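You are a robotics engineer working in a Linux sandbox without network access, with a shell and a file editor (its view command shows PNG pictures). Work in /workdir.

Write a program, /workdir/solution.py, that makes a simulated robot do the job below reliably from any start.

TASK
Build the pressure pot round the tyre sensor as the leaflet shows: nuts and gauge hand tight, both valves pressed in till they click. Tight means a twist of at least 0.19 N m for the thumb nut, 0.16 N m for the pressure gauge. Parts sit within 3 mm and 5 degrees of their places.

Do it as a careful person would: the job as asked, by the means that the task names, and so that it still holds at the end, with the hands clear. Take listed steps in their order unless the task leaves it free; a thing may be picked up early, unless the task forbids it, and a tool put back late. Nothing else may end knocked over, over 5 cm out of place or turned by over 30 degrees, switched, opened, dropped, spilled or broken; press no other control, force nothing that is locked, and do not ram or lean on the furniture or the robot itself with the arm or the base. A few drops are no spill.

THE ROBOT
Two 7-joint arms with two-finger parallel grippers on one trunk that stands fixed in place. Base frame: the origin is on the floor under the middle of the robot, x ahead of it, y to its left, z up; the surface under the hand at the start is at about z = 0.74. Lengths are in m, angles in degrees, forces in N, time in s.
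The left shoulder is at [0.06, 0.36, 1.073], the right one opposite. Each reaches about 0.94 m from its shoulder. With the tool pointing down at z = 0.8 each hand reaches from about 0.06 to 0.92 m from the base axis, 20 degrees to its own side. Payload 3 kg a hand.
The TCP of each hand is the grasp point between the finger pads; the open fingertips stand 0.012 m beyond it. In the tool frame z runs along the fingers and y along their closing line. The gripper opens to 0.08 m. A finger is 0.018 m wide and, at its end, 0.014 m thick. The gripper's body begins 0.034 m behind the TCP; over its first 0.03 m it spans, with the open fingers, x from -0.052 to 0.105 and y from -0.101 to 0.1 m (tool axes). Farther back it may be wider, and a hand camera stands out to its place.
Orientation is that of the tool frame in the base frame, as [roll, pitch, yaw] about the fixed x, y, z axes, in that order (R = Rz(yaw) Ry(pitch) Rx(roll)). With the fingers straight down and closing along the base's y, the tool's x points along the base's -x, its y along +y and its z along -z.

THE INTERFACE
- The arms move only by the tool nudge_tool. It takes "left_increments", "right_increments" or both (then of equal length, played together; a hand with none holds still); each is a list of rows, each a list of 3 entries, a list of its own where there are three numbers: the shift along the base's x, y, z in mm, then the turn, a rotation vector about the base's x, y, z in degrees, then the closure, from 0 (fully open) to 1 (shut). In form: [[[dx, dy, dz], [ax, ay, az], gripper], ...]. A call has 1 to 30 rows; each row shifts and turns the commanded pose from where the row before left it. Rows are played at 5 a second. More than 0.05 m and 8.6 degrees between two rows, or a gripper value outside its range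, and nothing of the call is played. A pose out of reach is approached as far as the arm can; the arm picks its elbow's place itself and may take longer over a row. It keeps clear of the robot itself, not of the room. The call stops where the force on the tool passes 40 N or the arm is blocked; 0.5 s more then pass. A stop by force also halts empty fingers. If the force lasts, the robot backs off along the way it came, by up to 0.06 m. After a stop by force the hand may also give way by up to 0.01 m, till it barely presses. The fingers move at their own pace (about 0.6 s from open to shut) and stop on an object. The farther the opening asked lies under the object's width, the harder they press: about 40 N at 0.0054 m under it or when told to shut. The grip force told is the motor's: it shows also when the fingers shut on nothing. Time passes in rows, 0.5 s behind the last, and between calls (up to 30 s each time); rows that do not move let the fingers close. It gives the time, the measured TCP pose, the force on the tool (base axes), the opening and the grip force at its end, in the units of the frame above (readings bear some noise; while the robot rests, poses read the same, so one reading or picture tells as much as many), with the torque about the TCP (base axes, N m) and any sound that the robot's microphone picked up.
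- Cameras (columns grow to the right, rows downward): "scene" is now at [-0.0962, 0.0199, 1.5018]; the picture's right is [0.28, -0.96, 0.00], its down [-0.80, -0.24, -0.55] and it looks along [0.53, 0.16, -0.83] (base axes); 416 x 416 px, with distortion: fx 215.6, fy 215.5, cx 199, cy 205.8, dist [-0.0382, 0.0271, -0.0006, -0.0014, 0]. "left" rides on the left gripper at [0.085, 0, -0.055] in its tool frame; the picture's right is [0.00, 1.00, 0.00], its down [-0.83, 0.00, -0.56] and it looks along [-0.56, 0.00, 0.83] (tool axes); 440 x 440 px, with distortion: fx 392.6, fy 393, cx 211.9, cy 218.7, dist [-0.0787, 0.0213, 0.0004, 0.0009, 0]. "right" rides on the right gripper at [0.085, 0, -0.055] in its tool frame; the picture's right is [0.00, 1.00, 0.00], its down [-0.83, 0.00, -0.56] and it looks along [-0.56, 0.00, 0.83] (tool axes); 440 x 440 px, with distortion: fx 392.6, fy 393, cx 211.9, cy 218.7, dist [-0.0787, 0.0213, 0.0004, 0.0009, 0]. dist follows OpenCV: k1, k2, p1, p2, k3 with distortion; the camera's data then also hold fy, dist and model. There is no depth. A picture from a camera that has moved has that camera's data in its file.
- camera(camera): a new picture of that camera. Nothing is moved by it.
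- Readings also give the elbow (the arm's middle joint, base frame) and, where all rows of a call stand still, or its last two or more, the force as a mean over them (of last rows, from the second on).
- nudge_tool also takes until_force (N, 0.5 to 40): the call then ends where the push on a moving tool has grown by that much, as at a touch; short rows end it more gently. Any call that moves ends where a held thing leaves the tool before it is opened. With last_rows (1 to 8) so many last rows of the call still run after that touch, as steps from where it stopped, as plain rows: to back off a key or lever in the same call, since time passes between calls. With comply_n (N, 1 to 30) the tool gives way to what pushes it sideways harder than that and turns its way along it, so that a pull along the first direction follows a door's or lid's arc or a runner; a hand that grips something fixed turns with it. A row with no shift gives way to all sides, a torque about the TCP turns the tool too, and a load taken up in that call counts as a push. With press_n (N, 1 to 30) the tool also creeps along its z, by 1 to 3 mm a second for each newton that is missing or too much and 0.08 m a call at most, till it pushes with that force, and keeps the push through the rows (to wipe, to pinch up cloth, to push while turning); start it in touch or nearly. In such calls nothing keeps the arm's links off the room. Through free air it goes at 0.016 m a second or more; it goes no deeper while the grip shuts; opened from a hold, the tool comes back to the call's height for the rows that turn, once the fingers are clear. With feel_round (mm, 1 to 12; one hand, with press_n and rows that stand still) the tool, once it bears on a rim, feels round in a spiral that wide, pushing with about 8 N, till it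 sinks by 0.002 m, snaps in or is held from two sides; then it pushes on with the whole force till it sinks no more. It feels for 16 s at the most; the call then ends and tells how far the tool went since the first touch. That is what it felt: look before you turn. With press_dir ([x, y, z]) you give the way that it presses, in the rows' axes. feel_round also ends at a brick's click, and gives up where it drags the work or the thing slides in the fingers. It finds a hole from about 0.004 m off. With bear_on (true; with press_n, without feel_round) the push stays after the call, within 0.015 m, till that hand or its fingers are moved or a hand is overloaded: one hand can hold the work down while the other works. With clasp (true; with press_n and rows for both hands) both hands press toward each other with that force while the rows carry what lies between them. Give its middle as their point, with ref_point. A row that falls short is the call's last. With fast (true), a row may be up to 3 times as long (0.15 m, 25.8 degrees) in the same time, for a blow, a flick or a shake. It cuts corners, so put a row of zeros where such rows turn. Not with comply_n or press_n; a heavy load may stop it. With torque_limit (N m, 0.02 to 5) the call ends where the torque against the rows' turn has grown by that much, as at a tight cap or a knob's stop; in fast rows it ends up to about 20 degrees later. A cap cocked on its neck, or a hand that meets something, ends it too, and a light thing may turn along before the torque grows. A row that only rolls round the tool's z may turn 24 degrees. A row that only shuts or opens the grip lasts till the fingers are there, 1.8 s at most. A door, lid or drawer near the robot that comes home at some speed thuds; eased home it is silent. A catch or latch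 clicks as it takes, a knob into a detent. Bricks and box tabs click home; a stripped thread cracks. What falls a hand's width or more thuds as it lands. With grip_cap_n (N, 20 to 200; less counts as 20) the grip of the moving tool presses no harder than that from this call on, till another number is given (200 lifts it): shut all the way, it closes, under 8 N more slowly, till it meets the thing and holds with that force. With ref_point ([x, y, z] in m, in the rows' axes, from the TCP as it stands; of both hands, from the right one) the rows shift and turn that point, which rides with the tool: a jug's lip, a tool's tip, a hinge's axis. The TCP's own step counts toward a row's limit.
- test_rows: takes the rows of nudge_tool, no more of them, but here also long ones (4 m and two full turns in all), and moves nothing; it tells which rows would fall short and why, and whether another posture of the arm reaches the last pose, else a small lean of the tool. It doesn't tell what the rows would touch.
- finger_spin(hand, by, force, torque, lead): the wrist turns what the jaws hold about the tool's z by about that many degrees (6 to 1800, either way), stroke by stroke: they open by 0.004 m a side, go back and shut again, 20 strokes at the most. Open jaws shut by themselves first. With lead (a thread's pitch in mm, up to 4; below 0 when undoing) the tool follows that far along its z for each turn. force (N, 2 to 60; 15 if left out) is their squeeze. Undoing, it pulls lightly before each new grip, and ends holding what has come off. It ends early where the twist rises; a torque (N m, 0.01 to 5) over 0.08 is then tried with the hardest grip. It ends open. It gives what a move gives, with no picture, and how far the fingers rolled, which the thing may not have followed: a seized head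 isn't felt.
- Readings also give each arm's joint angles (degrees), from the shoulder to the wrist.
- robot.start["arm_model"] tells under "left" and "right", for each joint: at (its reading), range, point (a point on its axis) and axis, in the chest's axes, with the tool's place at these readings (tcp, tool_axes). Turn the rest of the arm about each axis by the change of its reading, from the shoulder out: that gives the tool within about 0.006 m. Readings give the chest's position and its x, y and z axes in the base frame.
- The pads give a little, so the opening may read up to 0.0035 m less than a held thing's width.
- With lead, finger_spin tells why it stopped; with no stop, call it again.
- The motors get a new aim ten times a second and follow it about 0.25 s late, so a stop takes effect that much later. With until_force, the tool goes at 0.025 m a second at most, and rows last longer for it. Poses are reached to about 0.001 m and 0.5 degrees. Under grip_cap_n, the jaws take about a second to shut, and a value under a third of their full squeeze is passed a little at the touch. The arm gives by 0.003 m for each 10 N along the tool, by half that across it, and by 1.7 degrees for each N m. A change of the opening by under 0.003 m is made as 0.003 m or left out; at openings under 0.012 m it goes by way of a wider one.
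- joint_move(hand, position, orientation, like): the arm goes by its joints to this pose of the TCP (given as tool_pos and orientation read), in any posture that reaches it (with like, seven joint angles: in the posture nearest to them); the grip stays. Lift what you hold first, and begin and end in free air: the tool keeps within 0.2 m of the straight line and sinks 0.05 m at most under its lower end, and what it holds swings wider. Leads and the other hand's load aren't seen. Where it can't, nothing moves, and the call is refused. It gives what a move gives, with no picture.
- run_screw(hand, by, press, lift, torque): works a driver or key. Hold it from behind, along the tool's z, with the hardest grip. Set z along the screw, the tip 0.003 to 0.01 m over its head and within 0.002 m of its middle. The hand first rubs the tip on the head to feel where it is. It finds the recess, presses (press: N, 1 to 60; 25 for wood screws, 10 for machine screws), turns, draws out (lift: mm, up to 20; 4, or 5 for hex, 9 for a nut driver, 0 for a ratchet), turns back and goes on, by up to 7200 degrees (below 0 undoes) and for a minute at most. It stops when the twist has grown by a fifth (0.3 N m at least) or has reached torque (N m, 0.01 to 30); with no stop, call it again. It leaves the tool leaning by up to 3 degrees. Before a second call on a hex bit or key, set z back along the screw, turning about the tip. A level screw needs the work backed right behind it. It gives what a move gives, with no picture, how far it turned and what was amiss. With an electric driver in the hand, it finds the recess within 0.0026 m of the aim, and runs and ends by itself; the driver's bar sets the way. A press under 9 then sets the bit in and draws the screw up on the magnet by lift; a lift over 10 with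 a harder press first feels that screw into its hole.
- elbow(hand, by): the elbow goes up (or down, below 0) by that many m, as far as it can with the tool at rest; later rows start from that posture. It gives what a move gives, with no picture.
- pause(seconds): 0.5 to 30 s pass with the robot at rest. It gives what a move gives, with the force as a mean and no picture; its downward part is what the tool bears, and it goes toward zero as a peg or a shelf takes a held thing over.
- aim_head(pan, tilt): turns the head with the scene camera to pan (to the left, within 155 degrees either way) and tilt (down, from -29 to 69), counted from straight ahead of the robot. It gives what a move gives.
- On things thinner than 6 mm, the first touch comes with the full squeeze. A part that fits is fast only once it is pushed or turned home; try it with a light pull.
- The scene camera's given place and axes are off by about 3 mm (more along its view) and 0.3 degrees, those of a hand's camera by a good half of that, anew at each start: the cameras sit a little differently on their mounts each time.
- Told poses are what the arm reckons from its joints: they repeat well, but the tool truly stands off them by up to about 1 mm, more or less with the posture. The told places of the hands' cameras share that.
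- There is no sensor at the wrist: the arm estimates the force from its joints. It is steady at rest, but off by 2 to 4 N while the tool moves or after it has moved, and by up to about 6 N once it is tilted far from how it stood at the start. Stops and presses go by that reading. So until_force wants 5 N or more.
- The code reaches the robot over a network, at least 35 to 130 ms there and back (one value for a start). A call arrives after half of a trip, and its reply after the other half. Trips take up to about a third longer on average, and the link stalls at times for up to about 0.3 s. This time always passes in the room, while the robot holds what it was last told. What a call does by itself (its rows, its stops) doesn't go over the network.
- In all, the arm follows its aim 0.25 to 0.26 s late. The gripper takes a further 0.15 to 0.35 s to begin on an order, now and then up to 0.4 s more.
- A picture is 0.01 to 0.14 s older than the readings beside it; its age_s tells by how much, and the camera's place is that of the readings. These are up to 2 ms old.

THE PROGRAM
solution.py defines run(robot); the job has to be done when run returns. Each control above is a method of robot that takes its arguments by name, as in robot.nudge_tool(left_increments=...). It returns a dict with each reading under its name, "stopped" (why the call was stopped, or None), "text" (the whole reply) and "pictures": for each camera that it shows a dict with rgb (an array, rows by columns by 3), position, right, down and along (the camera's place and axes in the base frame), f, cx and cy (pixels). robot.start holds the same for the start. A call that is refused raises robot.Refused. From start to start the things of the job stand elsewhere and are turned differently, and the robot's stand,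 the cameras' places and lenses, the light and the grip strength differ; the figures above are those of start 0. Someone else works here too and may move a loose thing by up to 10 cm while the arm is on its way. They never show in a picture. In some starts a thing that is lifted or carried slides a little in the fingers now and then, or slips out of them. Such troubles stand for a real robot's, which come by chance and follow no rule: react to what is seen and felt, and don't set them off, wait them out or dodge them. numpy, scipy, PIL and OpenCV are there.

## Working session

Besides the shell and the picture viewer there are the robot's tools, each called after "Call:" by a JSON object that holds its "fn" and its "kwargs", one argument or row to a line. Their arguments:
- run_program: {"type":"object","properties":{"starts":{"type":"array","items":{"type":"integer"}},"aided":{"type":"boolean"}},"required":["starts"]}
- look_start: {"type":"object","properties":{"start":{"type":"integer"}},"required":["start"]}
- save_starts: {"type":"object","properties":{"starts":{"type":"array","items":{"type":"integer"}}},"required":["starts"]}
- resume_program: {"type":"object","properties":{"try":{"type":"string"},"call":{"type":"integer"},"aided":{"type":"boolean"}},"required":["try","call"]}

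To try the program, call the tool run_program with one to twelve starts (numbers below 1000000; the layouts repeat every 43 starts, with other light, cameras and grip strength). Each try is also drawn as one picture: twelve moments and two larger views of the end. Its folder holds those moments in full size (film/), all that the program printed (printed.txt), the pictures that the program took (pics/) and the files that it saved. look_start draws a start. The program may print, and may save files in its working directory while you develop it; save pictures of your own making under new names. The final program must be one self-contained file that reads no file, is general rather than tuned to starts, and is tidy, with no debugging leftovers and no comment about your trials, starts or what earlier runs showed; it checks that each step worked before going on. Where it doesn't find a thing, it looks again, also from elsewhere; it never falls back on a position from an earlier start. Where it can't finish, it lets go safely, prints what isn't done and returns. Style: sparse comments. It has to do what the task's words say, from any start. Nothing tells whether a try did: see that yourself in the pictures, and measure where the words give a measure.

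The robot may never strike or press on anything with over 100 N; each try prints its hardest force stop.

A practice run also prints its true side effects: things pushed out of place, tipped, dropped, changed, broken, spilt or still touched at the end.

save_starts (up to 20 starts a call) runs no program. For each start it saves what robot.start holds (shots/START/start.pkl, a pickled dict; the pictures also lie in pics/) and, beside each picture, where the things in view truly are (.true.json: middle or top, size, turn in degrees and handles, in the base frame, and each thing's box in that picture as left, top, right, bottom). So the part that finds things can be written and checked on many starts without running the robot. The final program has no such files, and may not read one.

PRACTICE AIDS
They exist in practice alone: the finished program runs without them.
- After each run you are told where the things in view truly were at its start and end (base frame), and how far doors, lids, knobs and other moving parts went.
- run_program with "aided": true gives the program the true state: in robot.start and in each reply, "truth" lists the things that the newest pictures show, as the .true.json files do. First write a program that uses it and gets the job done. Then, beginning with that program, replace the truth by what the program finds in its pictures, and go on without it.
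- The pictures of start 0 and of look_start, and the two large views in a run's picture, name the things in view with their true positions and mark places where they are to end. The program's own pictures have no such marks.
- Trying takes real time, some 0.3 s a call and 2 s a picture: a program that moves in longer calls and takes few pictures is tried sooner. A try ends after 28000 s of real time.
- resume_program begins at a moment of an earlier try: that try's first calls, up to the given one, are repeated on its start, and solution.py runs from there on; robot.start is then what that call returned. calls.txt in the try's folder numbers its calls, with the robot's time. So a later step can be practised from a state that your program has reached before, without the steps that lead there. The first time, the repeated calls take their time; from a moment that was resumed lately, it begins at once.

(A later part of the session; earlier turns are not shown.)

```bash
cd /workdir; cat src/i_job.py
```

```text
TIGHT = {"nut": 0.28, "gauge": 0.25}


class Fitter(Handler):
    """Brings parts to their seats on the base."""

    @property
    def base(self):
        return self.world.all("base")[0]

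    @property
    def fitted(self):
        return [thing for thing in self.world.things if thing.seat is not None]

    def move_base(self, T):
        self.base.T = T
        for thing in self.fitted:
            thing.T = T @ thing.seat

    def sight_base(self, views):
        """Correct the base's pose from these views; tells whether they bear it out."""
        lids = [thing for thing in self.fitted if thing.kind == "lid"]
        middle = pose(MIDDLES["base"])
        shape = placed(self.base.shape + [piece for lid in lids for piece in placed(lid.shape, lid.seat)], inv(middle))
        T, share = fit(views, shape, self.base.T @ middle, [2, 2, 0.4, 0.05, 0.05, 1], (4, 2, 1.2, 0.8),
                       self.world.bodies([self.base, *lids]), 2.0)
        log("base", r1(share, 2), six(inv(self.base.T) @ T @ inv(middle)))  #D
        if share > 0.45:
            self.move_base(T @ inv(middle))
        return share > 0.45

    def over(self, arm, seat, height):
        return shifted(self.base.T @ seat @ inv(arm.hold), height * Z)

    def height(self, arm, seat):
        """How far the held thing is over its seat."""
        return float((arm.tool @ arm.hold)[2, 3] - (self.base.T @ seat)[2, 3])

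    def bring(self, thing, seat, entry, drop=0.0):
        """Fetch a thing and hold it lined up just over the height at which it meets the pot."""
        goal = shifted(self.base.T @ seat, drop * Z)
        arm = self.fetch(thing, goal)
        cost = self.rate_spins(arm, thing, goal, arm.grasp, arm.grasp.width + 6, 25)
        if not np.isfinite(cost.min()):
            raise Unreachable(f"the {thing.kind} cannot be fitted in this hold")
        seat = seat @ pose(R=SPINS[thing.kind][cost.argmin()])
        if thing.kind in ("nut", "gauge"):
            seat = seat @ pose(R=turn(Z, 280 - arm.chain.roll_room(arm.easiest(self.over(arm, seat, entry)))[0]))
        if thing.kind == "lid":
            T = self.over(arm, seat, entry + 50)
            aside = shifted(T, -70 * T[:3, 0])
            if np.isfinite(self.strain(arm, aside[None])[0]):
                self.travel(arm, aside)
                self.survey_grip(arm, True)
        self.travel(arm, self.over(arm, seat, entry + 10))
        self.survey_grip(arm, thing.kind != "lid")
        arm.line(self.over(arm, seat, entry + 3))
        self.survey_grip(arm, thing.kind != "lid")
        arm.trim(self.over(arm, seat, entry + 3))
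        return arm, seat

    def survey_grip(self, arm, with_base):
        view, before = arm.picture(), arm.hold
        share = self.study_grip(arm, view)
        log("grip", r1(share, 2), six(arm.hold @ inv(before)), r1(arm.opening))  #D
        view.covers = view.covers + [(arm.held.shape, view.tool @ arm.hold)]
        if with_base and not self.sight_base([view]):
            raise Trouble("the base is not where it was")
        snap(f"{self.step:02d}_{int(self.link.state['time_s'])}", view, [self.base.body, *[t.body for t in self.fitted], (arm.held.shape, view.tool @ arm.hold)])  #D

    def lower(self, arm, seat, height, force=7, stride=1.5):
        """Lower the held thing straight down to this height or a touch; gives the height that it got to."""
        touched = arm.guarded(shifted(arm.aim, (height - self.height(arm, seat)) * Z), force, stride)
        log("lower", touched, r1(apply(inv(self.base.T @ seat), (arm.tool @ arm.hold)[:3, 3])), r1(arm.reading("force")))  #D
        return self.height(arm, seat)

    def feel_in(self, arm, width=3, force=8):
        reply = arm.play([arm.aim], press_n=force, feel_round=width, press_dir=[0, 0, -1])
        log("feel", news(reply))  #D

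    def slide_on(self, arm, seat, entry, height):
        """Get the held thing past its entry and down to this height over its seat."""
        for attempt in range(3):
            if attempt:
                self.feel_in(arm)
            if self.lower(arm, seat, height) < (entry + height) / 2:
                return
        raise Trouble(f"the {arm.held.kind} does not go in")

    def let_go(self, arm, seat):
        thing = arm.held
        self.release(arm, arm.grasp.width + 7)
        thing.seat, thing.T = seat, self.base.T @ seat

    def inspect(self, thing, arm):
        """Look how a fitted thing lies; gives its pose against its seat."""
        views = self.two_views(thing, arm)
        self.sight_base(views)
        due, covers = self.base.T @ thing.seat, self.world.bodies([thing])
        found = [refit(thing.kind, shifted(due, lift * Z), views, [1.5, 1.5, 2, 2, 2, 2], covers, (4, 3, 2, 1.2, 0.8)) for lift in (0, 4, 8)]
        thing.T, share = max(found, key=lambda fitted: fitted[1])
        log("inspect", r1(share, 2), six(inv(due) @ thing.T))  #D
        snap(f"{self.step:02d}_in", views[0], [thing.body, *covers])  #D
        if share < LEAST_EDGES[thing.kind]:
            seat, thing.seat = thing.seat, None
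            self.measure(thing)
            thing.seat = seat
        return inv(due) @ thing.T

    def check_seat(self, thing, arm):
        """Make sure that a thing sits in its place; one that only stands proud is pressed down."""
        off = self.inspect(thing, arm)
        if thing.kind in ("seal", "tube", "lid") and np.linalg.norm(off[:2, 3]) < 4 and 1.8 < off[2, 3] < 16:
            self.tamp(thing)
            off = self.inspect(thing, None)
        turned = np.linalg.norm(rotvec(off[:3, :3])) if thing.kind == "sensor" else angle(off[:3, 2], Z)
        if np.linalg.norm(off[:2, 3]) > 2.8 or abs(off[2, 3]) > 2.2 or turned > (12 if thing.kind == "washer" else 4):
            thing.seat = None
            raise Trouble(f"the {thing.kind} does not sit in its place")
        thing.seat = thing.seat @ off

    def tamp(self, thing):
        """Press on a round thing where it stands highest."""
        top, radius = (LID_PLATE, 45) if thing.kind == "lid" else (SEAL_HEIGHT if thing.kind == "seal" else TUBE_HEIGHT, 52)
        points = apply(thing.T, [radius * heading(a) + top * Z for a in range(0, 360, 15)])
        level = max(apply(self.base.T @ thing.seat, top * Z)[2] - 1, BOARD_Z + DISC_TOP + 1)
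        arm, T = self.fingertip_pose(points[np.argsort(-points[:, 2])[:7]], 0, self.fitted[2:])
        self.travel(arm, shifted(T, 25 * Z))
        arm.grip(0)
        arm.line(shifted(T, 5 * Z))
        arm.guarded(shifted(T, (level + TIP - T[2, 3]) * Z), 9, 1.5)
        arm.line(shifted(T, 30 * Z), 8)
        arm.grip(80)

    def fingertip_pose(self, points, depth, skip):
        """A hand and its pose for pushing down on one of these points with shut fingers."""
        poses = np.array([leaning(point, TIP, lean, roll) for point in points for lean in (0, 10, -10) for roll in range(0, 360, 15)])
        options = [(self.rate(arm, np.array([shifted(T, -depth * Z) for T in poses]), 0, skip) + 200 * (1 + poses[:, 2, 2])
                    + np.linalg.norm(arm.aim[:2, 3] - points[0][:2]) / 300, arm) for arm in self.arms]
        cost, arm = min(options, key=lambda option: option[0].min())
        if not np.isfinite(cost.min()):
            raise Unreachable("there is no way to press there")
        return arm, poses[cost.argmin()]


class Builder(Fitter):
    """The steps of the leaflet."""

    step = 0

    def fit_valve(self, valve, seat):
        if valve.seat is None:
            self.stand_valve(valve, seat)
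        self.press_home(valve)

    def stand_valve(self, valve, seat):
        arm, seat = self.bring(valve, seat, SOCKET_TOP - seat[2, 3])
        self.lower(arm, seat, 3)
        for _ in range(2):
            self.feel_in(arm, 2.5, 13)
            self.survey_grip(arm, False)
            log("depth", r1(self.height(arm, seat)))  #D
            if self.height(arm, seat) < 7:
                return self.let_go(arm, seat)
        raise Trouble(f"the {valve.kind} does not go into its socket")

    def press_home(self, valve):
        """Push a valve that stands in its socket with shut fingers, bringing it upright on the way."""
        length = 2 * MIDDLES[valve.kind]
        top = apply(valve.T, length)
        arm, T = self.fingertip_pose([top], 2, [valve])
        self.travel(arm, shifted(T, 25 * Z))
        view = arm.picture()
        self.sight_base([view])
        T = shifted(T, apply(valve.T, length) - top)
        pivot = pose(2 * Z)
        stance, share = fit([view], placed(valve.shape, inv(pivot)), shifted(valve.T, 5.5 * Z) @ pivot, [0.3, 0.3, 0.8, 4, 4, 0],
                            (6, 4, 2, 1.2, 0.8), [self.base.body], 2)
        lean = (apply(stance @ inv(pivot), length) - apply(valve.T, length)) * [1, 1, 0]
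        log("lean", r1(share, 2), r1(lean), six(inv(valve.T) @ stance @ inv(pivot)))  #D
        snap(f"{self.step:02d}_lean", view, [self.base.body, (valve.shape, stance @ inv(pivot))])  #D
        if share < 0.35:
            valve.seat = None
            raise Gone(f"the {valve.kind} does not stand in its socket")
        arm.grip(0)
        arm.line(shifted(T, lean + 12 * Z))
        arm.trim(shifted(T, lean + 12 * Z))
        heard, slack = len(self.link.sounds), arm.reading("force")[2]
        arm.guarded(shifted(arm.aim, -14 * Z), 6, 1.5)
        log("touch", r1((arm.tool - T)[:3, 3]), r1(arm.reading("force")))  #D
        arm.play(between(arm.aim, shifted(arm.aim, -3 * Z), 1))
        sways = [1.8 * heading(a) for a in range(0, 720, 120)]
        aside = np.zeros(3)
        for _ in range(20):
            push = arm.reading("force")[2] - slack
            if push > 29:
                if not sways:
                    break
                aside = sways.pop()
            drift = (T[:3, 3] + aside - arm.tool[:3, 3]) * [1, 1, 0]
            reply = arm.play(between(arm.aim, shifted(arm.aim, np.clip(0.8 * drift, -2, 2) - np.clip((32 - push) / 3, 0, 2.5) * Z), 1.2))
            if reply["stopped"] or self.link.sounds[heard:] or arm.tool[2, 3] < T[2, 3] - 4:
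                break
        log("push", _, r1(push), len(sways), r1((arm.tool - T)[:3, 3]), r1(arm.reading("force")))  #D
        proud = arm.tool[2, 3] - T[2, 3]
        arm.line(shifted(T, 30 * Z), 8)
        arm.grip(80)
        if not (abs(proud) < 2 or self.link.sounds[heard:] and abs(proud) < 3.5):
            raise Trouble(f"the {valve.kind} did not click")

    def fit_sensor(self, sensor, seat):
        arm, seat = self.bring(sensor, seat, 7, 0.5)
        self.slide_on(arm, seat, 6, 0.8)
        self.let_go(arm, seat)
        self.check_seat(sensor, arm)

    def fit_ring(self, ring, seat):
        entry = ROD_TOP - seat[2, 3]
        drop = DISC_TOP - PLATE_TOP - 1 if seat[2, 3] < PLATE_TOP + 1 else 0.3
        arm, seat = self.bring(ring, seat, entry, drop)
        near = max(drop, DISC_TOP - seat[2, 3]) + 4
        self.lower(arm, seat, near, 7, 4)
        self.survey_grip(arm, True)
        arm.trim(self.over(arm, seat, near))
        self.lower(arm, seat, drop - 3)
        self.let_go(arm, seat)
        self.check_seat(ring, arm)

    def fit_on_rods(self, thing, seat):
        entry = ROD_TOP - seat[2, 3]
        arm, seat = self.bring(thing, seat, entry, 2 if thing.kind == "lid" else 6)
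        self.slide_on(arm, seat, entry, -1 if thing.kind == "lid" else max(2, TIP + 1 - arm.hold[2, 3]))
        self.let_go(arm, seat)
        self.check_seat(thing, arm)

    def fit_screwed(self, thing, seat):
        if thing.seat is None:
            self.run_down(self.start_thread(thing, seat), thing, seat)
        if thing.kind == "gauge":
            self.tighten(thing, seat)
        elif all(nut.seat is not None for nut in self.world.all("nut")) and len(self.world.all("nut")) == COUNTS["nut"]:
            for nut in self.world.all("nut"):
                self.tighten(nut, pose(nut.seat[:3, 3] * [1, 1, 0] + seat[2, 3] * Z))

    def start_thread(self, thing, seat):
        """Set a nut or the gauge on its thread and give it its first turn."""
        entry = (ROD_TOP if thing.kind == "nut" else LID_LEVEL + LID_TOP) - seat[2, 3]
        arm, seat = self.bring(thing, seat, entry)
        if self.lower(arm, seat, 2) > entry - (4 if thing.kind == "nut" else 0.5):
            self.feel_in(arm, 2.5, 5)
        for _ in range(4):
            if arm.chain.roll_room(arm.joints)[0] < 80:
                break
            if arm.play([arm.aim @ pose(R=turn(Z, 21 * k)) for k in (1, 2, 3)], press_n=5)["stopped"]:
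                break
            log("roll", r1(apply(inv(self.base.T @ seat), (arm.tool @ arm.hold)[:3, 3])), r1(arm.reading("force")), r1(arm.opening))  #D
        before = self.height(arm, seat)
        caught = arm.guarded(shifted(arm.aim, 6 * Z), 6, 1.5)
        log("pull", caught, r1(before), r1(self.height(arm, seat)), r1(arm.reading("force")))  #D
        if before > entry - (2.5 if thing.kind == "nut" else -1.5) or not caught or self.height(arm, seat) > before + 2.5:
            raise Trouble(f"the {thing.kind} does not take to its thread")
        arm.play([arm.aim], press_n=2)
        thing.seat, arm.held = shifted(seat, self.height(arm, seat) * Z), None
        thing.T = self.base.T @ thing.seat
        self.world.things.append(thing)
        return arm

    def run_down(self, arm, thing, seat):
        """Turn the thing between the fingers until it is tight; gives how far the last call turned it."""
        for _ in range(10):
            level = arm.tool[2, 3]
            reply = self.link.call("finger_spin", hand=arm.name, by=1800, lead=1.0, torque=TIGHT[thing.kind])
            arm.aim, arm.closure = arm.tool, 1 - arm.opening / 80
            thing.seat = shifted(thing.seat, (arm.tool[2, 3] - level) * Z)
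            thing.T = self.base.T @ thing.seat
            log("spin", r1((thing.seat - seat)[2, 3]), r1(apply(inv(thing.T), arm.tool[:3, 3])), r1(arm.reading("force")), news(reply))  #D
            if reply["stopped"] or thing.seat[2, 3] < seat[2, 3] - 4:
                break
        self.release(arm, min(arm.opening + 4, 80))
        if "torque" not in (reply["stopped"] or ""):
            raise Trouble(f"the {thing.kind} does not come tight: {reply['stopped']}")
        return reply["fingers rolled"]

    def tighten(self, thing, seat):
        """See that a thing is down on its seat and try it again with the full twist."""
        for _ in range(3):
            off = self.inspect(thing, None)
            rise = thing.seat[2, 3] + off[2, 3] - seat[2, 3]
            if np.linalg.norm(off[:2, 3]) > 3 or angle(off[:3, 2], Z) > 8:
                thing.seat = None
                raise Trouble(f"the {thing.kind} is not on its thread")
            thing.seat = shifted(seat, rise * Z)
            thing.T = self.base.T @ thing.seat
            plan = min((self.plan_take(arm, thing, thing.T, HOLDS[thing.kind][0]) for arm in self.arms),
                       key=lambda plan: plan.cost + gap(plan.arm.aim[:3, 3], thing.centre) / 300)
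            if not np.isfinite(plan.cost):
                raise Unreachable(f"there is no way to turn the {thing.kind}")
            arm, tool = plan.arm, pose(R=plan.spin) @ plan.hold.tool
            self.travel(arm, ahead(thing.T @ tool, -STANDOFF / 2))
            self.sight_base([arm.picture()])
            arm.grip(plan.hold.gape)
            if arm.guarded(thing.T @ tool, 9):
                raise Trouble(f"the fingers met something on the way to the {thing.kind}")
            arm.trim(thing.T @ tool, 0.5, 2)
            if self.run_down(arm, thing, seat) < 45 and abs(rise) < 2.5:
                return
        raise Trouble(f"the {thing.kind} does not come down on its seat")

    def steps(self):
        top = LID_LEVEL + LID_PLATE
        return [*[(self.fit_valve, kind, place - VALVE_STEM * Z) for kind, place in SOCKETS.items()],
                (self.fit_sensor, "sensor", (-6, 0, DISC_TOP)),
                (self.fit_ring, "seal", PLATE_TOP * Z),
                (self.fit_ring, "tube", (PLATE_TOP + SEAL_HEIGHT) * Z),
                (self.fit_ring, "seal", (LID_LEVEL - SEAL_HEIGHT) * Z),
                (self.fit_on_rods, "lid", LID_LEVEL * Z),
                *[(self.fit_on_rods, "washer", rod + top * Z) for rod in RODS],
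                *[(self.fit_screwed, "nut", rod + (top + WASHER_HEIGHT) * Z) for rod in RODS],
                (self.fit_screwed, "gauge", (LID_LEVEL + LID_TOP - GAUGE_STEM) * Z)]

    def build(self):
        for method, kind, place in self.steps()[self.step:]:
            log("STEP", self.step, kind)  #D
            keep(self, "step")  #D
            self.see_through(method, self.loose(kind), pose(place))
            self.step += 1

    def withdraw(self):
        """Put down whatever is held and take the hands away."""
        for arm in self.arms:
            with contextlib.suppress(Trouble):
                arm.aim = arm.tool
                self.lift_clear(arm)
                if arm.held:
                    self.put_away(arm)
        for arm in self.arms:
            with contextlib.suppress(Trouble):
                self.park(arm)

    def see_through(self, method, thing, seat):
        for attempt in range(6):
            try:
                if attempt:
                    self.recover(thing, attempt)
                return method(thing, seat)
            except Trouble as trouble:
                print(f"{thing.kind}: {trouble}")
                log("TROUBLE", where(trouble))  #D
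        raise Trouble(f"the {thing.kind} could not be fitted")

    def recover(self, thing, attempt):
        """Get the hands clear and find out how things stand."""
        lost = False
        for arm in self.arms:
            arm.aim = arm.tool
            if arm.held and not arm.grasp.fits(arm.opening):
                self.release(arm, min(arm.opening + 8, 80))
                lost = True
            self.lift_clear(arm)
        if lost:
            thing.T = resting(thing.kind, np.eye(3), thing.centre, self.world)
            self.find_again(thing)
        self.check_base()
        if self.holder(thing) and attempt % 2 == 0:
            self.put_away(self.holder(thing))

    def lift_clear(self, arm):
        lowest = min(arm.aim[2, 3], (arm.aim @ arm.hold)[2, 3] if arm.held else np.inf)
        if lowest < BOARD_Z + ROD_TOP + 30:
            arm.line(shifted(arm.aim, (BOARD_Z + ROD_TOP + 30 - lowest) * Z), 8)

    def check_base(self):
        arm = next((arm for arm in self.arms if arm.held), None)
        if not self.sight_base(self.two_views(self.base, arm)):
            self.measure(self.base, arm)
            self.move_base(self.base.T)
```

```bash
cd /workdir; cat src/e_arm.py src/f_plan.py
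```

```text
LET_GO = "left the tool"
STRETCHED = 28.0


class Trouble(Exception):
    """A step did not go as it should."""


class Unreachable(Trouble):
    """No posture does what is wanted."""


class Refusal(Trouble):
    """The robot did not take a call."""


class Slipped(Trouble):
    """What a hand held has left it."""


class Chain:
    """The kinematics of one arm, for many postures at once."""

    def __init__(self, model, chest):
        self.at = np.array(model["at"], float)
        self.low, self.high = np.array(model["range"], float).T
        self.points = apply(chest, 1000 * np.array(model["point"]))
        self.axes = unit(np.array(model["axis"]) @ chest[:3, :3].T)
        self.tool = chest @ pose(1000 * np.array(model["tcp"]), np.array(model["tool_axes"]).T)

    def forward(self, q):
        R, p = np.tile(np.eye(3), (len(q), 1, 1)), np.zeros((len(q), 3))
        points, axes = [], []
        for k in range(7):
            points.append(R @ self.points[k] + p)
            axes.append(R @ self.axes[k])
            R = R @ turn(np.outer(q[:, k] - self.at[k], self.axes[k]))
            p = points[-1] - R @ self.points[k]
        return R @ self.tool[:3, :3], R @ self.tool[:3, 3] + p, np.stack(points, 1), np.stack(axes, 1)

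    def solve(self, poses, seed, rounds):
        """Joint angles for the poses with the last joint left unbounded, and how far each falls short."""
        q = np.array(np.broadcast_to(seed, (len(poses), 7)), float)
        for _ in range(rounds + 1):
            R, p, points, axes = self.forward(q)
            error = np.c_[(poses[:, :3, 3] - p) / 300, np.radians(rotvec(poses[:, :3, :3] @ R.transpose(0, 2, 1)))]
            J = np.concatenate([np.cross(axes, p[:, None] - points) / 300, axes], 2)
            step = (J @ np.linalg.solve(J.transpose(0, 2, 1) @ J + 2e-3 * np.eye(6), error[..., None]))[..., 0]
            q += np.degrees(step * np.minimum(1, 0.3 / (abs(step).max(1, keepdims=True) + 1e-9)))
            q[:, :6] = np.clip(q[:, :6], self.low[:6], self.high[:6])
        return q, 300 * np.linalg.norm(error, axis=1)

    def postures(self, poses):
        """Joint angles near the rest posture, whatever the roll about the tool."""
        upright = np.array([pose(T[:3, 3], swing(self.tool[:3, 2], T[:3, 2]) @ self.tool[:3, :3]) for T in poses])
        keys, first, back = np.unique(upright.round(2).reshape(-1, 16), axis=0, return_index=True, return_inverse=True)
        q, short = self.solve(upright[first], self.at, 30)
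        q, short = q[back.ravel()], short[back.ravel()]
        R, _, _, axes = self.forward(q)
        middle = (self.low[6] + self.high[6]) / 2
        q[:, 6] = middle + wrap(q[:, 6] + (rotvec(poses[:, :3, :3] @ R.transpose(0, 2, 1)) * axes[:, 6]).sum(1) - middle)
        return q, short

    def strain(self, q, short):
        """Nought for an easy posture, growing towards the joints' limits and the stretched arm."""
        room = np.minimum(q - self.low, self.high - q)
        cost = (np.clip(1 - room / 35, 0, None) ** 2).sum(1) * 4 + np.clip((60 - q[:, 3]) / 20, 0, None) ** 2
        return np.where((short < 1) & (room.min(1) > 4) & (q[:, 3] > STRETCHED + 5), cost, np.inf)

    def roll_room(self, q):
        """How far the wrist can still roll in the sense of screwing in, and against it."""
        room = self.high[6] - q[6], q[6] - self.low[6]
        return room if self.axes[6] @ self.tool[:3, 2] > 0 else room[::-1]


def between(A, B, stride=40.0, twist=None):
    """Poses from A to B, one a row, rolling by the given twist about the tool."""
    lean = rotvec(swing(A[:3, 2], B[:3, 2]))
    if twist is None:
        twist = yaw_of((turn(lean) @ A[:3, :3]).T @ B[:3, 0])
    shift = B[:3, 3] - A[:3, 3]
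    n = int(max(np.linalg.norm(shift) / stride, np.hypot(np.linalg.norm(lean), twist) / 8.2)) + 1
    return [pose(A[:3, 3] + k / n * shift, turn(lean, k / n) @ A[:3, :3] @ turn(Z, twist * k / n)) for k in range(1, n + 1)]


def ahead(T, d):
    return shifted(T, d * T[:3, 2])


def raised(T, height):
    return shifted(T, Z * max(0, height - T[2, 3]))


class Link:
    """The robot and its latest readings."""

    def __init__(self, robot):
        self.robot, self.state, self.sounds = robot, robot.start, []

    def call(self, name, **arguments):
        try:
            reply = getattr(self.robot, name)(**arguments)
        except self.robot.Refused as refusal:
            raise Refusal(f"{name} was refused: {refusal}") from None
        if "time_s" in reply:
            self.state = reply
        if reply.get("heard"):
            self.sounds.append(str(reply["heard"]))
            log("heard", reply["heard"])  #D
        return reply


class Arm:
    def __init__(self, link, name):
        self.link, self.name = link, name
        self.side = 1 if name == "left" else -1
        state = link.state
        chest = pose(1000 * np.array(state["chest position"]), np.array(state["chest axes"]).T)
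        self.chain = Chain(state["arm_model"][name], chest)
        self.aim, self.closure = self.tool, 0.0
        self.mount, self.tint = MOUNT, None
        self.held, self.hold, self.grasp = None, None, None

    def reading(self, what):
        return np.array(self.link.state[f"{self.name}_{what}"], float)

    @property
    def tool(self):
        return pose(1000 * self.reading("tool_pos"), Rotation.from_euler("xyz", self.reading("orientation"), degrees=True).as_matrix())

    @property
    def joints(self):
        return self.reading("joint angles")

    @property
    def opening(self):
        return 1000 * float(self.reading("grip_width"))

    def rows(self, poses):
        return [[(B[:3, 3] - A[:3, 3]).tolist(), rotvec(B[:3, :3] @ A[:3, :3].T).tolist(), self.closure]
                for A, B in zip([self.aim, *poses], poses)]

    def play(self, poses, **options):
        for k in range(0, len(poses), 30):
            chunk = poses[k:k + 30]
            reply = self.link.call("nudge_tool", **{self.name + "_increments": self.rows(chunk)}, **options)
            self.aim = self.tool if reply["stopped"] or "press_n" in options else chunk[-1]
            if self.held and LET_GO in (reply["stopped"] or ""):
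                raise Slipped(f"the {self.held.kind} slipped out of the fingers")
            if reply["stopped"]:
                break
        return reply

    def follow(self, poses):
        """Go through the poses in free air."""
        goal = poses[-1]
        for _ in range(3):
            reply = self.play(poses)
            miss = inv(goal) @ self.tool
            if not reply["stopped"] and np.linalg.norm(miss[:3, 3]) < 3.5 and np.linalg.norm(rotvec(miss[:3, :3])) < 2:
                return
            log("short", six(miss), reply["stopped"])  #D
            self.aim = self.tool
            if np.linalg.norm(miss[:3, 3]) > 15 or reply["stopped"] and LET_GO not in reply["stopped"]:
                break
            poses = between(self.aim, goal, 5)
        raise Trouble(f"the {self.name} hand did not get there: {reply['stopped']}")

    def line(self, T, stride=20.0):
        self.follow(between(self.aim, T, stride))

    def trim(self, T, within=0.35, tries=4):
        """Take out what the arm's friction leaves between the tool and the pose."""
        for _ in range(tries):
            now = self.tool
            error = T[:3, 3] - now[:3, 3]
            if np.linalg.norm(error) < within:
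                break
            self.play([pose(self.aim[:3, 3] + 0.7 * error, T[:3, :3])])

    def guarded(self, T, force, stride=4.0):
        """Move until something pushes back; tells whether it did."""
        return bool(self.play(between(self.aim, T, stride), until_force=force)["stopped"])

    def grip(self, opening, **options):
        self.closure = float(np.clip(1 - opening / 80, 0, 1))
        return self.play([self.aim], **options)

    def picture(self):
        return View(self.link.call("camera", camera=self.name)["pictures"][self.name], self)

    def track(self, poses, q=None):
        """The joint angles with which the arm would follow these poses, or None if it cannot."""
        chain, path = self.chain, [self.joints if q is None else q]
        least = min(2, min(chain.roll_room(path[0])) - 4)
        for T in poses:
            seed = path[-1].copy()
            seed[3] = max(seed[3], STRETCHED + 4)
            q, short = chain.solve(T[None], seed, 3)
            if short[0] > 6 or q[0, 3] < STRETCHED or min(chain.roll_room(q[0])) < least:
                return None
            path.append(q[0])

    def easiest(self, T):
        return self.chain.postures(T[None])[0][0]

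    def raise_elbow(self):
        easy, real = self.chain.forward(np.array([self.easiest(self.aim), self.joints]))[2][:, 3, 2]
        if easy - real > 25:
            self.link.call("elbow", hand=self.name, by=float(easy - real) / 1000)
            log("elbow", r1(easy - real), r1(self.joints, 0), r1(self.easiest(self.aim), 0), six(inv(self.aim) @ self.tool))  #D
            self.aim = self.tool

    def jump(self, T):
        """Go by the joints to the easiest posture for a pose."""
        self.link.call("joint_move", hand=self.name, position=(T[:3, 3] / 1000).tolist(), like=self.easiest(T).tolist(),
                       orientation=Rotation.from_matrix(T[:3, :3]).as_euler("xyz", degrees=True).tolist())
        log("jump", r1(self.joints, 0), r1(self.easiest(T), 0), six(inv(T) @ self.tool), news(self.link.state))  #D
        self.aim = self.tool
STANDOFF = 45.0


class Thing:
    def __init__(self, kind, T):
        self.kind, self.T, self.shape = kind, T, SHAPES[kind]
        self.views, self.seat = [], None

    @property
    def body(self):
        return self.shape, self.T

    @property
    def centre(self):
        return apply(self.T, MIDDLES[self.kind])


class World:
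    """What is known to stand on the table."""

    def __init__(self):
        self.board, self.leaflet, self.brink, self.things = None, None, None, []

    def bodies(self, skip=()):
        fixed = [(shape, T) for shape, T in ((BOARD, self.board), (LEAFLET, self.leaflet)) if T is not None]
        return fixed + [thing.body for thing in self.things if thing not in skip]

    def all(self, kind):
        return [thing for thing in self.things if thing.kind == kind]

    def showing(self, skip=()):
        """The bodies whose colours could be taken for a part's."""
        return [(LEAFLET, self.leaflet), (FLOOR, self.brink)] + [thing.body for thing in self.things if thing not in skip]

    def ground(self, P):
        """The height of the broad surface under each point."""
        level = np.where((abs(apply(inv(self.board), P)[..., :2]) < [165, 400]).all(-1), BOARD_Z, TABLE_Z)
        for thing in self.things:
            if thing.kind == "base" or thing.kind == "lid" and thing.seat is not None:
                for piece in thing.shape[:3:2] if thing.kind == "base" else thing.shape[:1]:
                    top = apply(thing.T, piece.corners)[:, 2].max()
                    over = distance(P * [1, 1, 0] + (top - 1) * Z, [([piece], thing.T)]) < 0
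                    level = np.where(over, np.maximum(level, top), level)
        return level

    def clearance(self, shape, poses, skip=(), enough=30.0):
        """For each pose, how far the shape keeps from everything."""
        poses = np.asarray(poses)
        own = shell(shape, 14)
        points = own @ poses[:, :3, :3].transpose(0, 2, 1) + poses[:, None, :3, 3]
        out = np.minimum(points[..., 2].min(1) - TABLE_Z, enough)
        broad = [(BOARD[:1], self.board), (LEAFLET, self.leaflet)]
        out = np.minimum(out, distance(points, [body for body in broad if body[1] is not None]).min(1))
        small = [thing.body for thing in self.things if thing not in skip]
        if self.board is not None:
            small.append((BOARD[1:], self.board))
        if not small:
            return out
        cloud = np.vstack([apply(T, cached_shell(pieces)) for pieces, T in small])
        cloud = cloud[cloud[:, 2] > points[..., 2].min() - enough]
        low, high = own.min(0) - enough, own.max(0) + enough
        for k, T in enumerate(poses):
            if out[k] > 0:
                near = apply(inv(T), cloud[cloud[:, 2] > points[k, :, 2].min() - enough])
                near = near[((near > low) & (near < high)).all(1)]
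                out[k] = min(out[k], distance(near, [(shape, np.eye(4))]).min(initial=enough))
        return out


SHELLS = {}


def cached_shell(pieces):
    for piece in pieces:
        if piece not in SHELLS:
            SHELLS[piece] = shell([piece], 5)
    return np.vstack([SHELLS[piece] for piece in pieces])


def crowding(room, least, ample):
    return np.where(room < least, np.inf, 4 * np.clip((ample - room) / (ample - least), 0, None) ** 2)


class Mover:
    """Takes the hands from place to place, clear of the world and of each other."""

    def __init__(self, robot):
        self.link = Link(robot)
        self.arms = [Arm(self.link, name) for name in ("right", "left")]
        self.world = World()

    def other(self, arm):
        return self.arms[arm is self.arms[0]]

    def limb_room(self, arm, q):
        """For each posture, how far the middle of the wrist and the forearm keeps from everything."""
        points = arm.chain.forward(q)[2]
        forearm = points[:, 4, None] + np.linspace(0, 0.6, 4)[:, None] * (points[:, 3] - points[:, 4])[:, None]
        return np.minimum(distance(forearm, self.world.bodies()), forearm[..., 2] - TABLE_Z).min(1)

    def strain(self, arm, poses):
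        q, short = arm.chain.postures(poses)
        return np.where(self.limb_room(arm, q) > 85, arm.chain.strain(q, short), np.inf)

    def rate(self, arm, poses, opening, skip=(), rise=0.0):
        """The cost of bringing the hand to each pose along its fingers, and of lifting it from there."""
        stands = [poses] + [np.array([ahead(T, -d) for T in poses]) for d in (STANDOFF / 3, STANDOFF)]
        if rise:
            stands.append(np.array([shifted(T, rise * Z) for T in poses]))
        cost = np.where(poses[:, 2, 2] < 0.05, 0.0, np.inf)
        for stand in stands:
            for shape, least, ample in ((fingers(opening), 0.4, 3.0), (PALM, 2.5, 14)):
                live = np.flatnonzero(np.isfinite(cost))
                if len(live):
                    cost[live] = np.maximum(cost[live], crowding(self.world.clearance(shape, stand[live], skip, ample), least, ample))
        live = np.flatnonzero(np.isfinite(cost))
        if len(live):
            cost[live] += np.max([self.strain(arm, stand[live]) for stand in (stands[0], *stands[2:])], 0)
        return cost

    def outline(self, arm):
        return PALM + fingers(arm.opening) + (placed(arm.held.shape, arm.hold) if arm.held else [])

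    def routes(self, start, goal):
        twist = yaw_of((swing(start[:3, 2], goal[:3, 2]) @ start[:3, :3]).T @ goal[:3, 0])
        for height in (0, 860, 900, 950, 1010, 1080):
            if 0 < height < min(start[2, 3], goal[2, 3]) + 10:
                continue
            up, over = (raised(T, height) for T in (start, goal))
            for roll in (twist, twist - np.copysign(360, twist)):
                yield ((between(start, up, 30) if height > start[2, 3] else []) + between(up, over, twist=roll)
                       + (between(over, goal, 25) if height > goal[2, 3] else []))

    def find_route(self, arm, start, q, goal):
        """Poses that lead to the goal clear of everything and leave the arm in an easy posture, or None."""
        shape, skip = self.outline(arm), [arm.held]
        ends = self.world.clearance(shape, [start, goal], skip)
        easy = arm.chain.forward(arm.easiest(goal)[None])[2][0]
        for route in self.routes(start, goal):
            along = np.array([T[:3, 3] for T in route])
            need = np.minimum.reduce([np.full(len(route), 20.0)] + [
                end - 1 + 0.15 * np.linalg.norm(along - T[:3, 3], axis=1) for end, T in zip(ends, (start, goal))])
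            path = arm.track(route, q) if (self.world.clearance(shape, route, skip) >= need).all() else None
            if path is not None:
                room, last = self.limb_room(arm, path), arm.chain.forward(path[-1:])[2][0]
                if room.min() > min(75, room[0] - 5) and np.linalg.norm(last[4] - easy[4]) < 45 and last[3, 2] > easy[3, 2] - 70:
                    return route
        return None

    def travel(self, arm, goal, alone=True):
        if alone:
            self.park(self.other(arm))
        arm.raise_elbow()
        steep = angle(goal[:3, 2], -Z) > 40 and angle(goal[:3, 2], arm.aim[:3, 2]) > 25
        route = None if steep else self.find_route(arm, arm.aim, arm.joints, goal)
        if route:
            arm.follow(route)
        else:
            self.swing_over(arm, goal)

    def swing_over(self, arm, goal):
        """Reach the goal by way of the joints, high above the table."""
        rises = [between(arm.aim, shifted(raised(arm.aim, height), -back * X), 30) for height in (1060, 1010) for back in (0, 60, -60, 140)]
        rise = next((poses for poses in rises if arm.track(poses) is not None and self.lifts_clear(arm, poses)), None)
        if rise is None:
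            raise Unreachable(f"the {arm.name} hand cannot be lifted from there")
        arm.follow(rise)
        for height, back in itertools.product((1060, 1010), (60, 0, 120, -60)):
            over = shifted(raised(goal, height), -back * X)
            if np.isfinite(self.strain(arm, over[None])[0]) and self.swings_clear(arm, arm.easiest(over)):
                if self.find_route(arm, over, arm.easiest(over), goal):
                    with contextlib.suppress(Refusal):
                        arm.jump(over)
                        route = self.find_route(arm, arm.aim, arm.joints, goal)
                        if route:
                            return arm.follow(route)
        raise Unreachable(f"the {arm.name} hand finds no way there")

    def lifts_clear(self, arm, poses):
        room = self.world.clearance(self.outline(arm), [arm.aim, *poses], [arm.held])
        return room.min() >= min(room[0] - 1, 15)

    def swings_clear(self, arm, q):
        R, p = arm.chain.forward(np.linspace(arm.joints, q, 16))[:2]
        return self.world.clearance(self.outline(arm), [pose(*stand) for stand in zip(p, R)], [arm.held], 40).min() >= 40

    def park(self, arm):
        rest = pose((360, 440 * arm.side, 1080), DOWN)
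        if np.linalg.norm(arm.aim[:3, 3] - rest[:3, 3]) > 20:
            self.travel(arm, rest, alone=False)

    def viewpoints(self, arm, target, reach, unlike=(), skip=()):
        """Tool poses that centre the target in the picture, and their costs."""
        poses = []
        for yaw in range(-180, 180, 30):
            for pitch in (34, 22, 10, -5):
                R = turn(Z, yaw) @ turn(Y, pitch) @ DOWN
                poses.append(pose(target - R @ (MOUNT[:3, 3] + reach * MOUNT[:3, 2]), R))
        poses = np.array(poses)
        cost = self.strain(arm, poses)
        live = np.flatnonzero(np.isfinite(cost))
        if len(live):
            cost[live] += crowding(self.world.clearance(self.outline(arm), poses[live], [arm.held]), 15, 30)
        others = self.world.bodies([*skip, arm.held])
        for k in np.flatnonzero(np.isfinite(cost)):
            sight = poses[k, :3, :3] @ MOUNT[:3, 2]
            cost[k] += angle(sight, -Z) / 20 + np.linalg.norm(rotvec(poses[k, :3, :3] @ arm.aim[:3, :3].T)) / 90
            cost[k] += sum(max(0, 38 - angle(sight, target - view.eye)) / 3 for view in unlike)
            cost[k] += 6 * hidden(target + np.array([[8, 0, 5], [-8, 0, 5], [0, 8, 5], [0, -8, 5]]), target - reach * sight, others, 0).mean()
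        return poses, cost

    def look(self, target, reach, arm=None, unlike=(), skip=()):
        """Take a picture of the place with the hand that is best suited."""
        options = []
        for hand in [arm] if arm else [a for a in self.arms if not a.held]:
            for farther, penalty in ((0, 0), (70, 2.5)):
                poses, cost = self.viewpoints(hand, target, reach + farther, unlike, skip)
                away = np.linalg.norm(hand.aim[:2, 3] - target[:2]) / 250 - hand.side * target[1] / 300
                options.append((cost.min() + penalty + away, hand, poses[cost.argmin()]))
                if cost.min() < 4:
                    break
        cost, hand, goal = min(options, key=lambda option: option[0])
        if not np.isfinite(cost):
            raise Unreachable("there is no way to look at that place")
        self.travel(hand, goal)
        return hand.picture()
```

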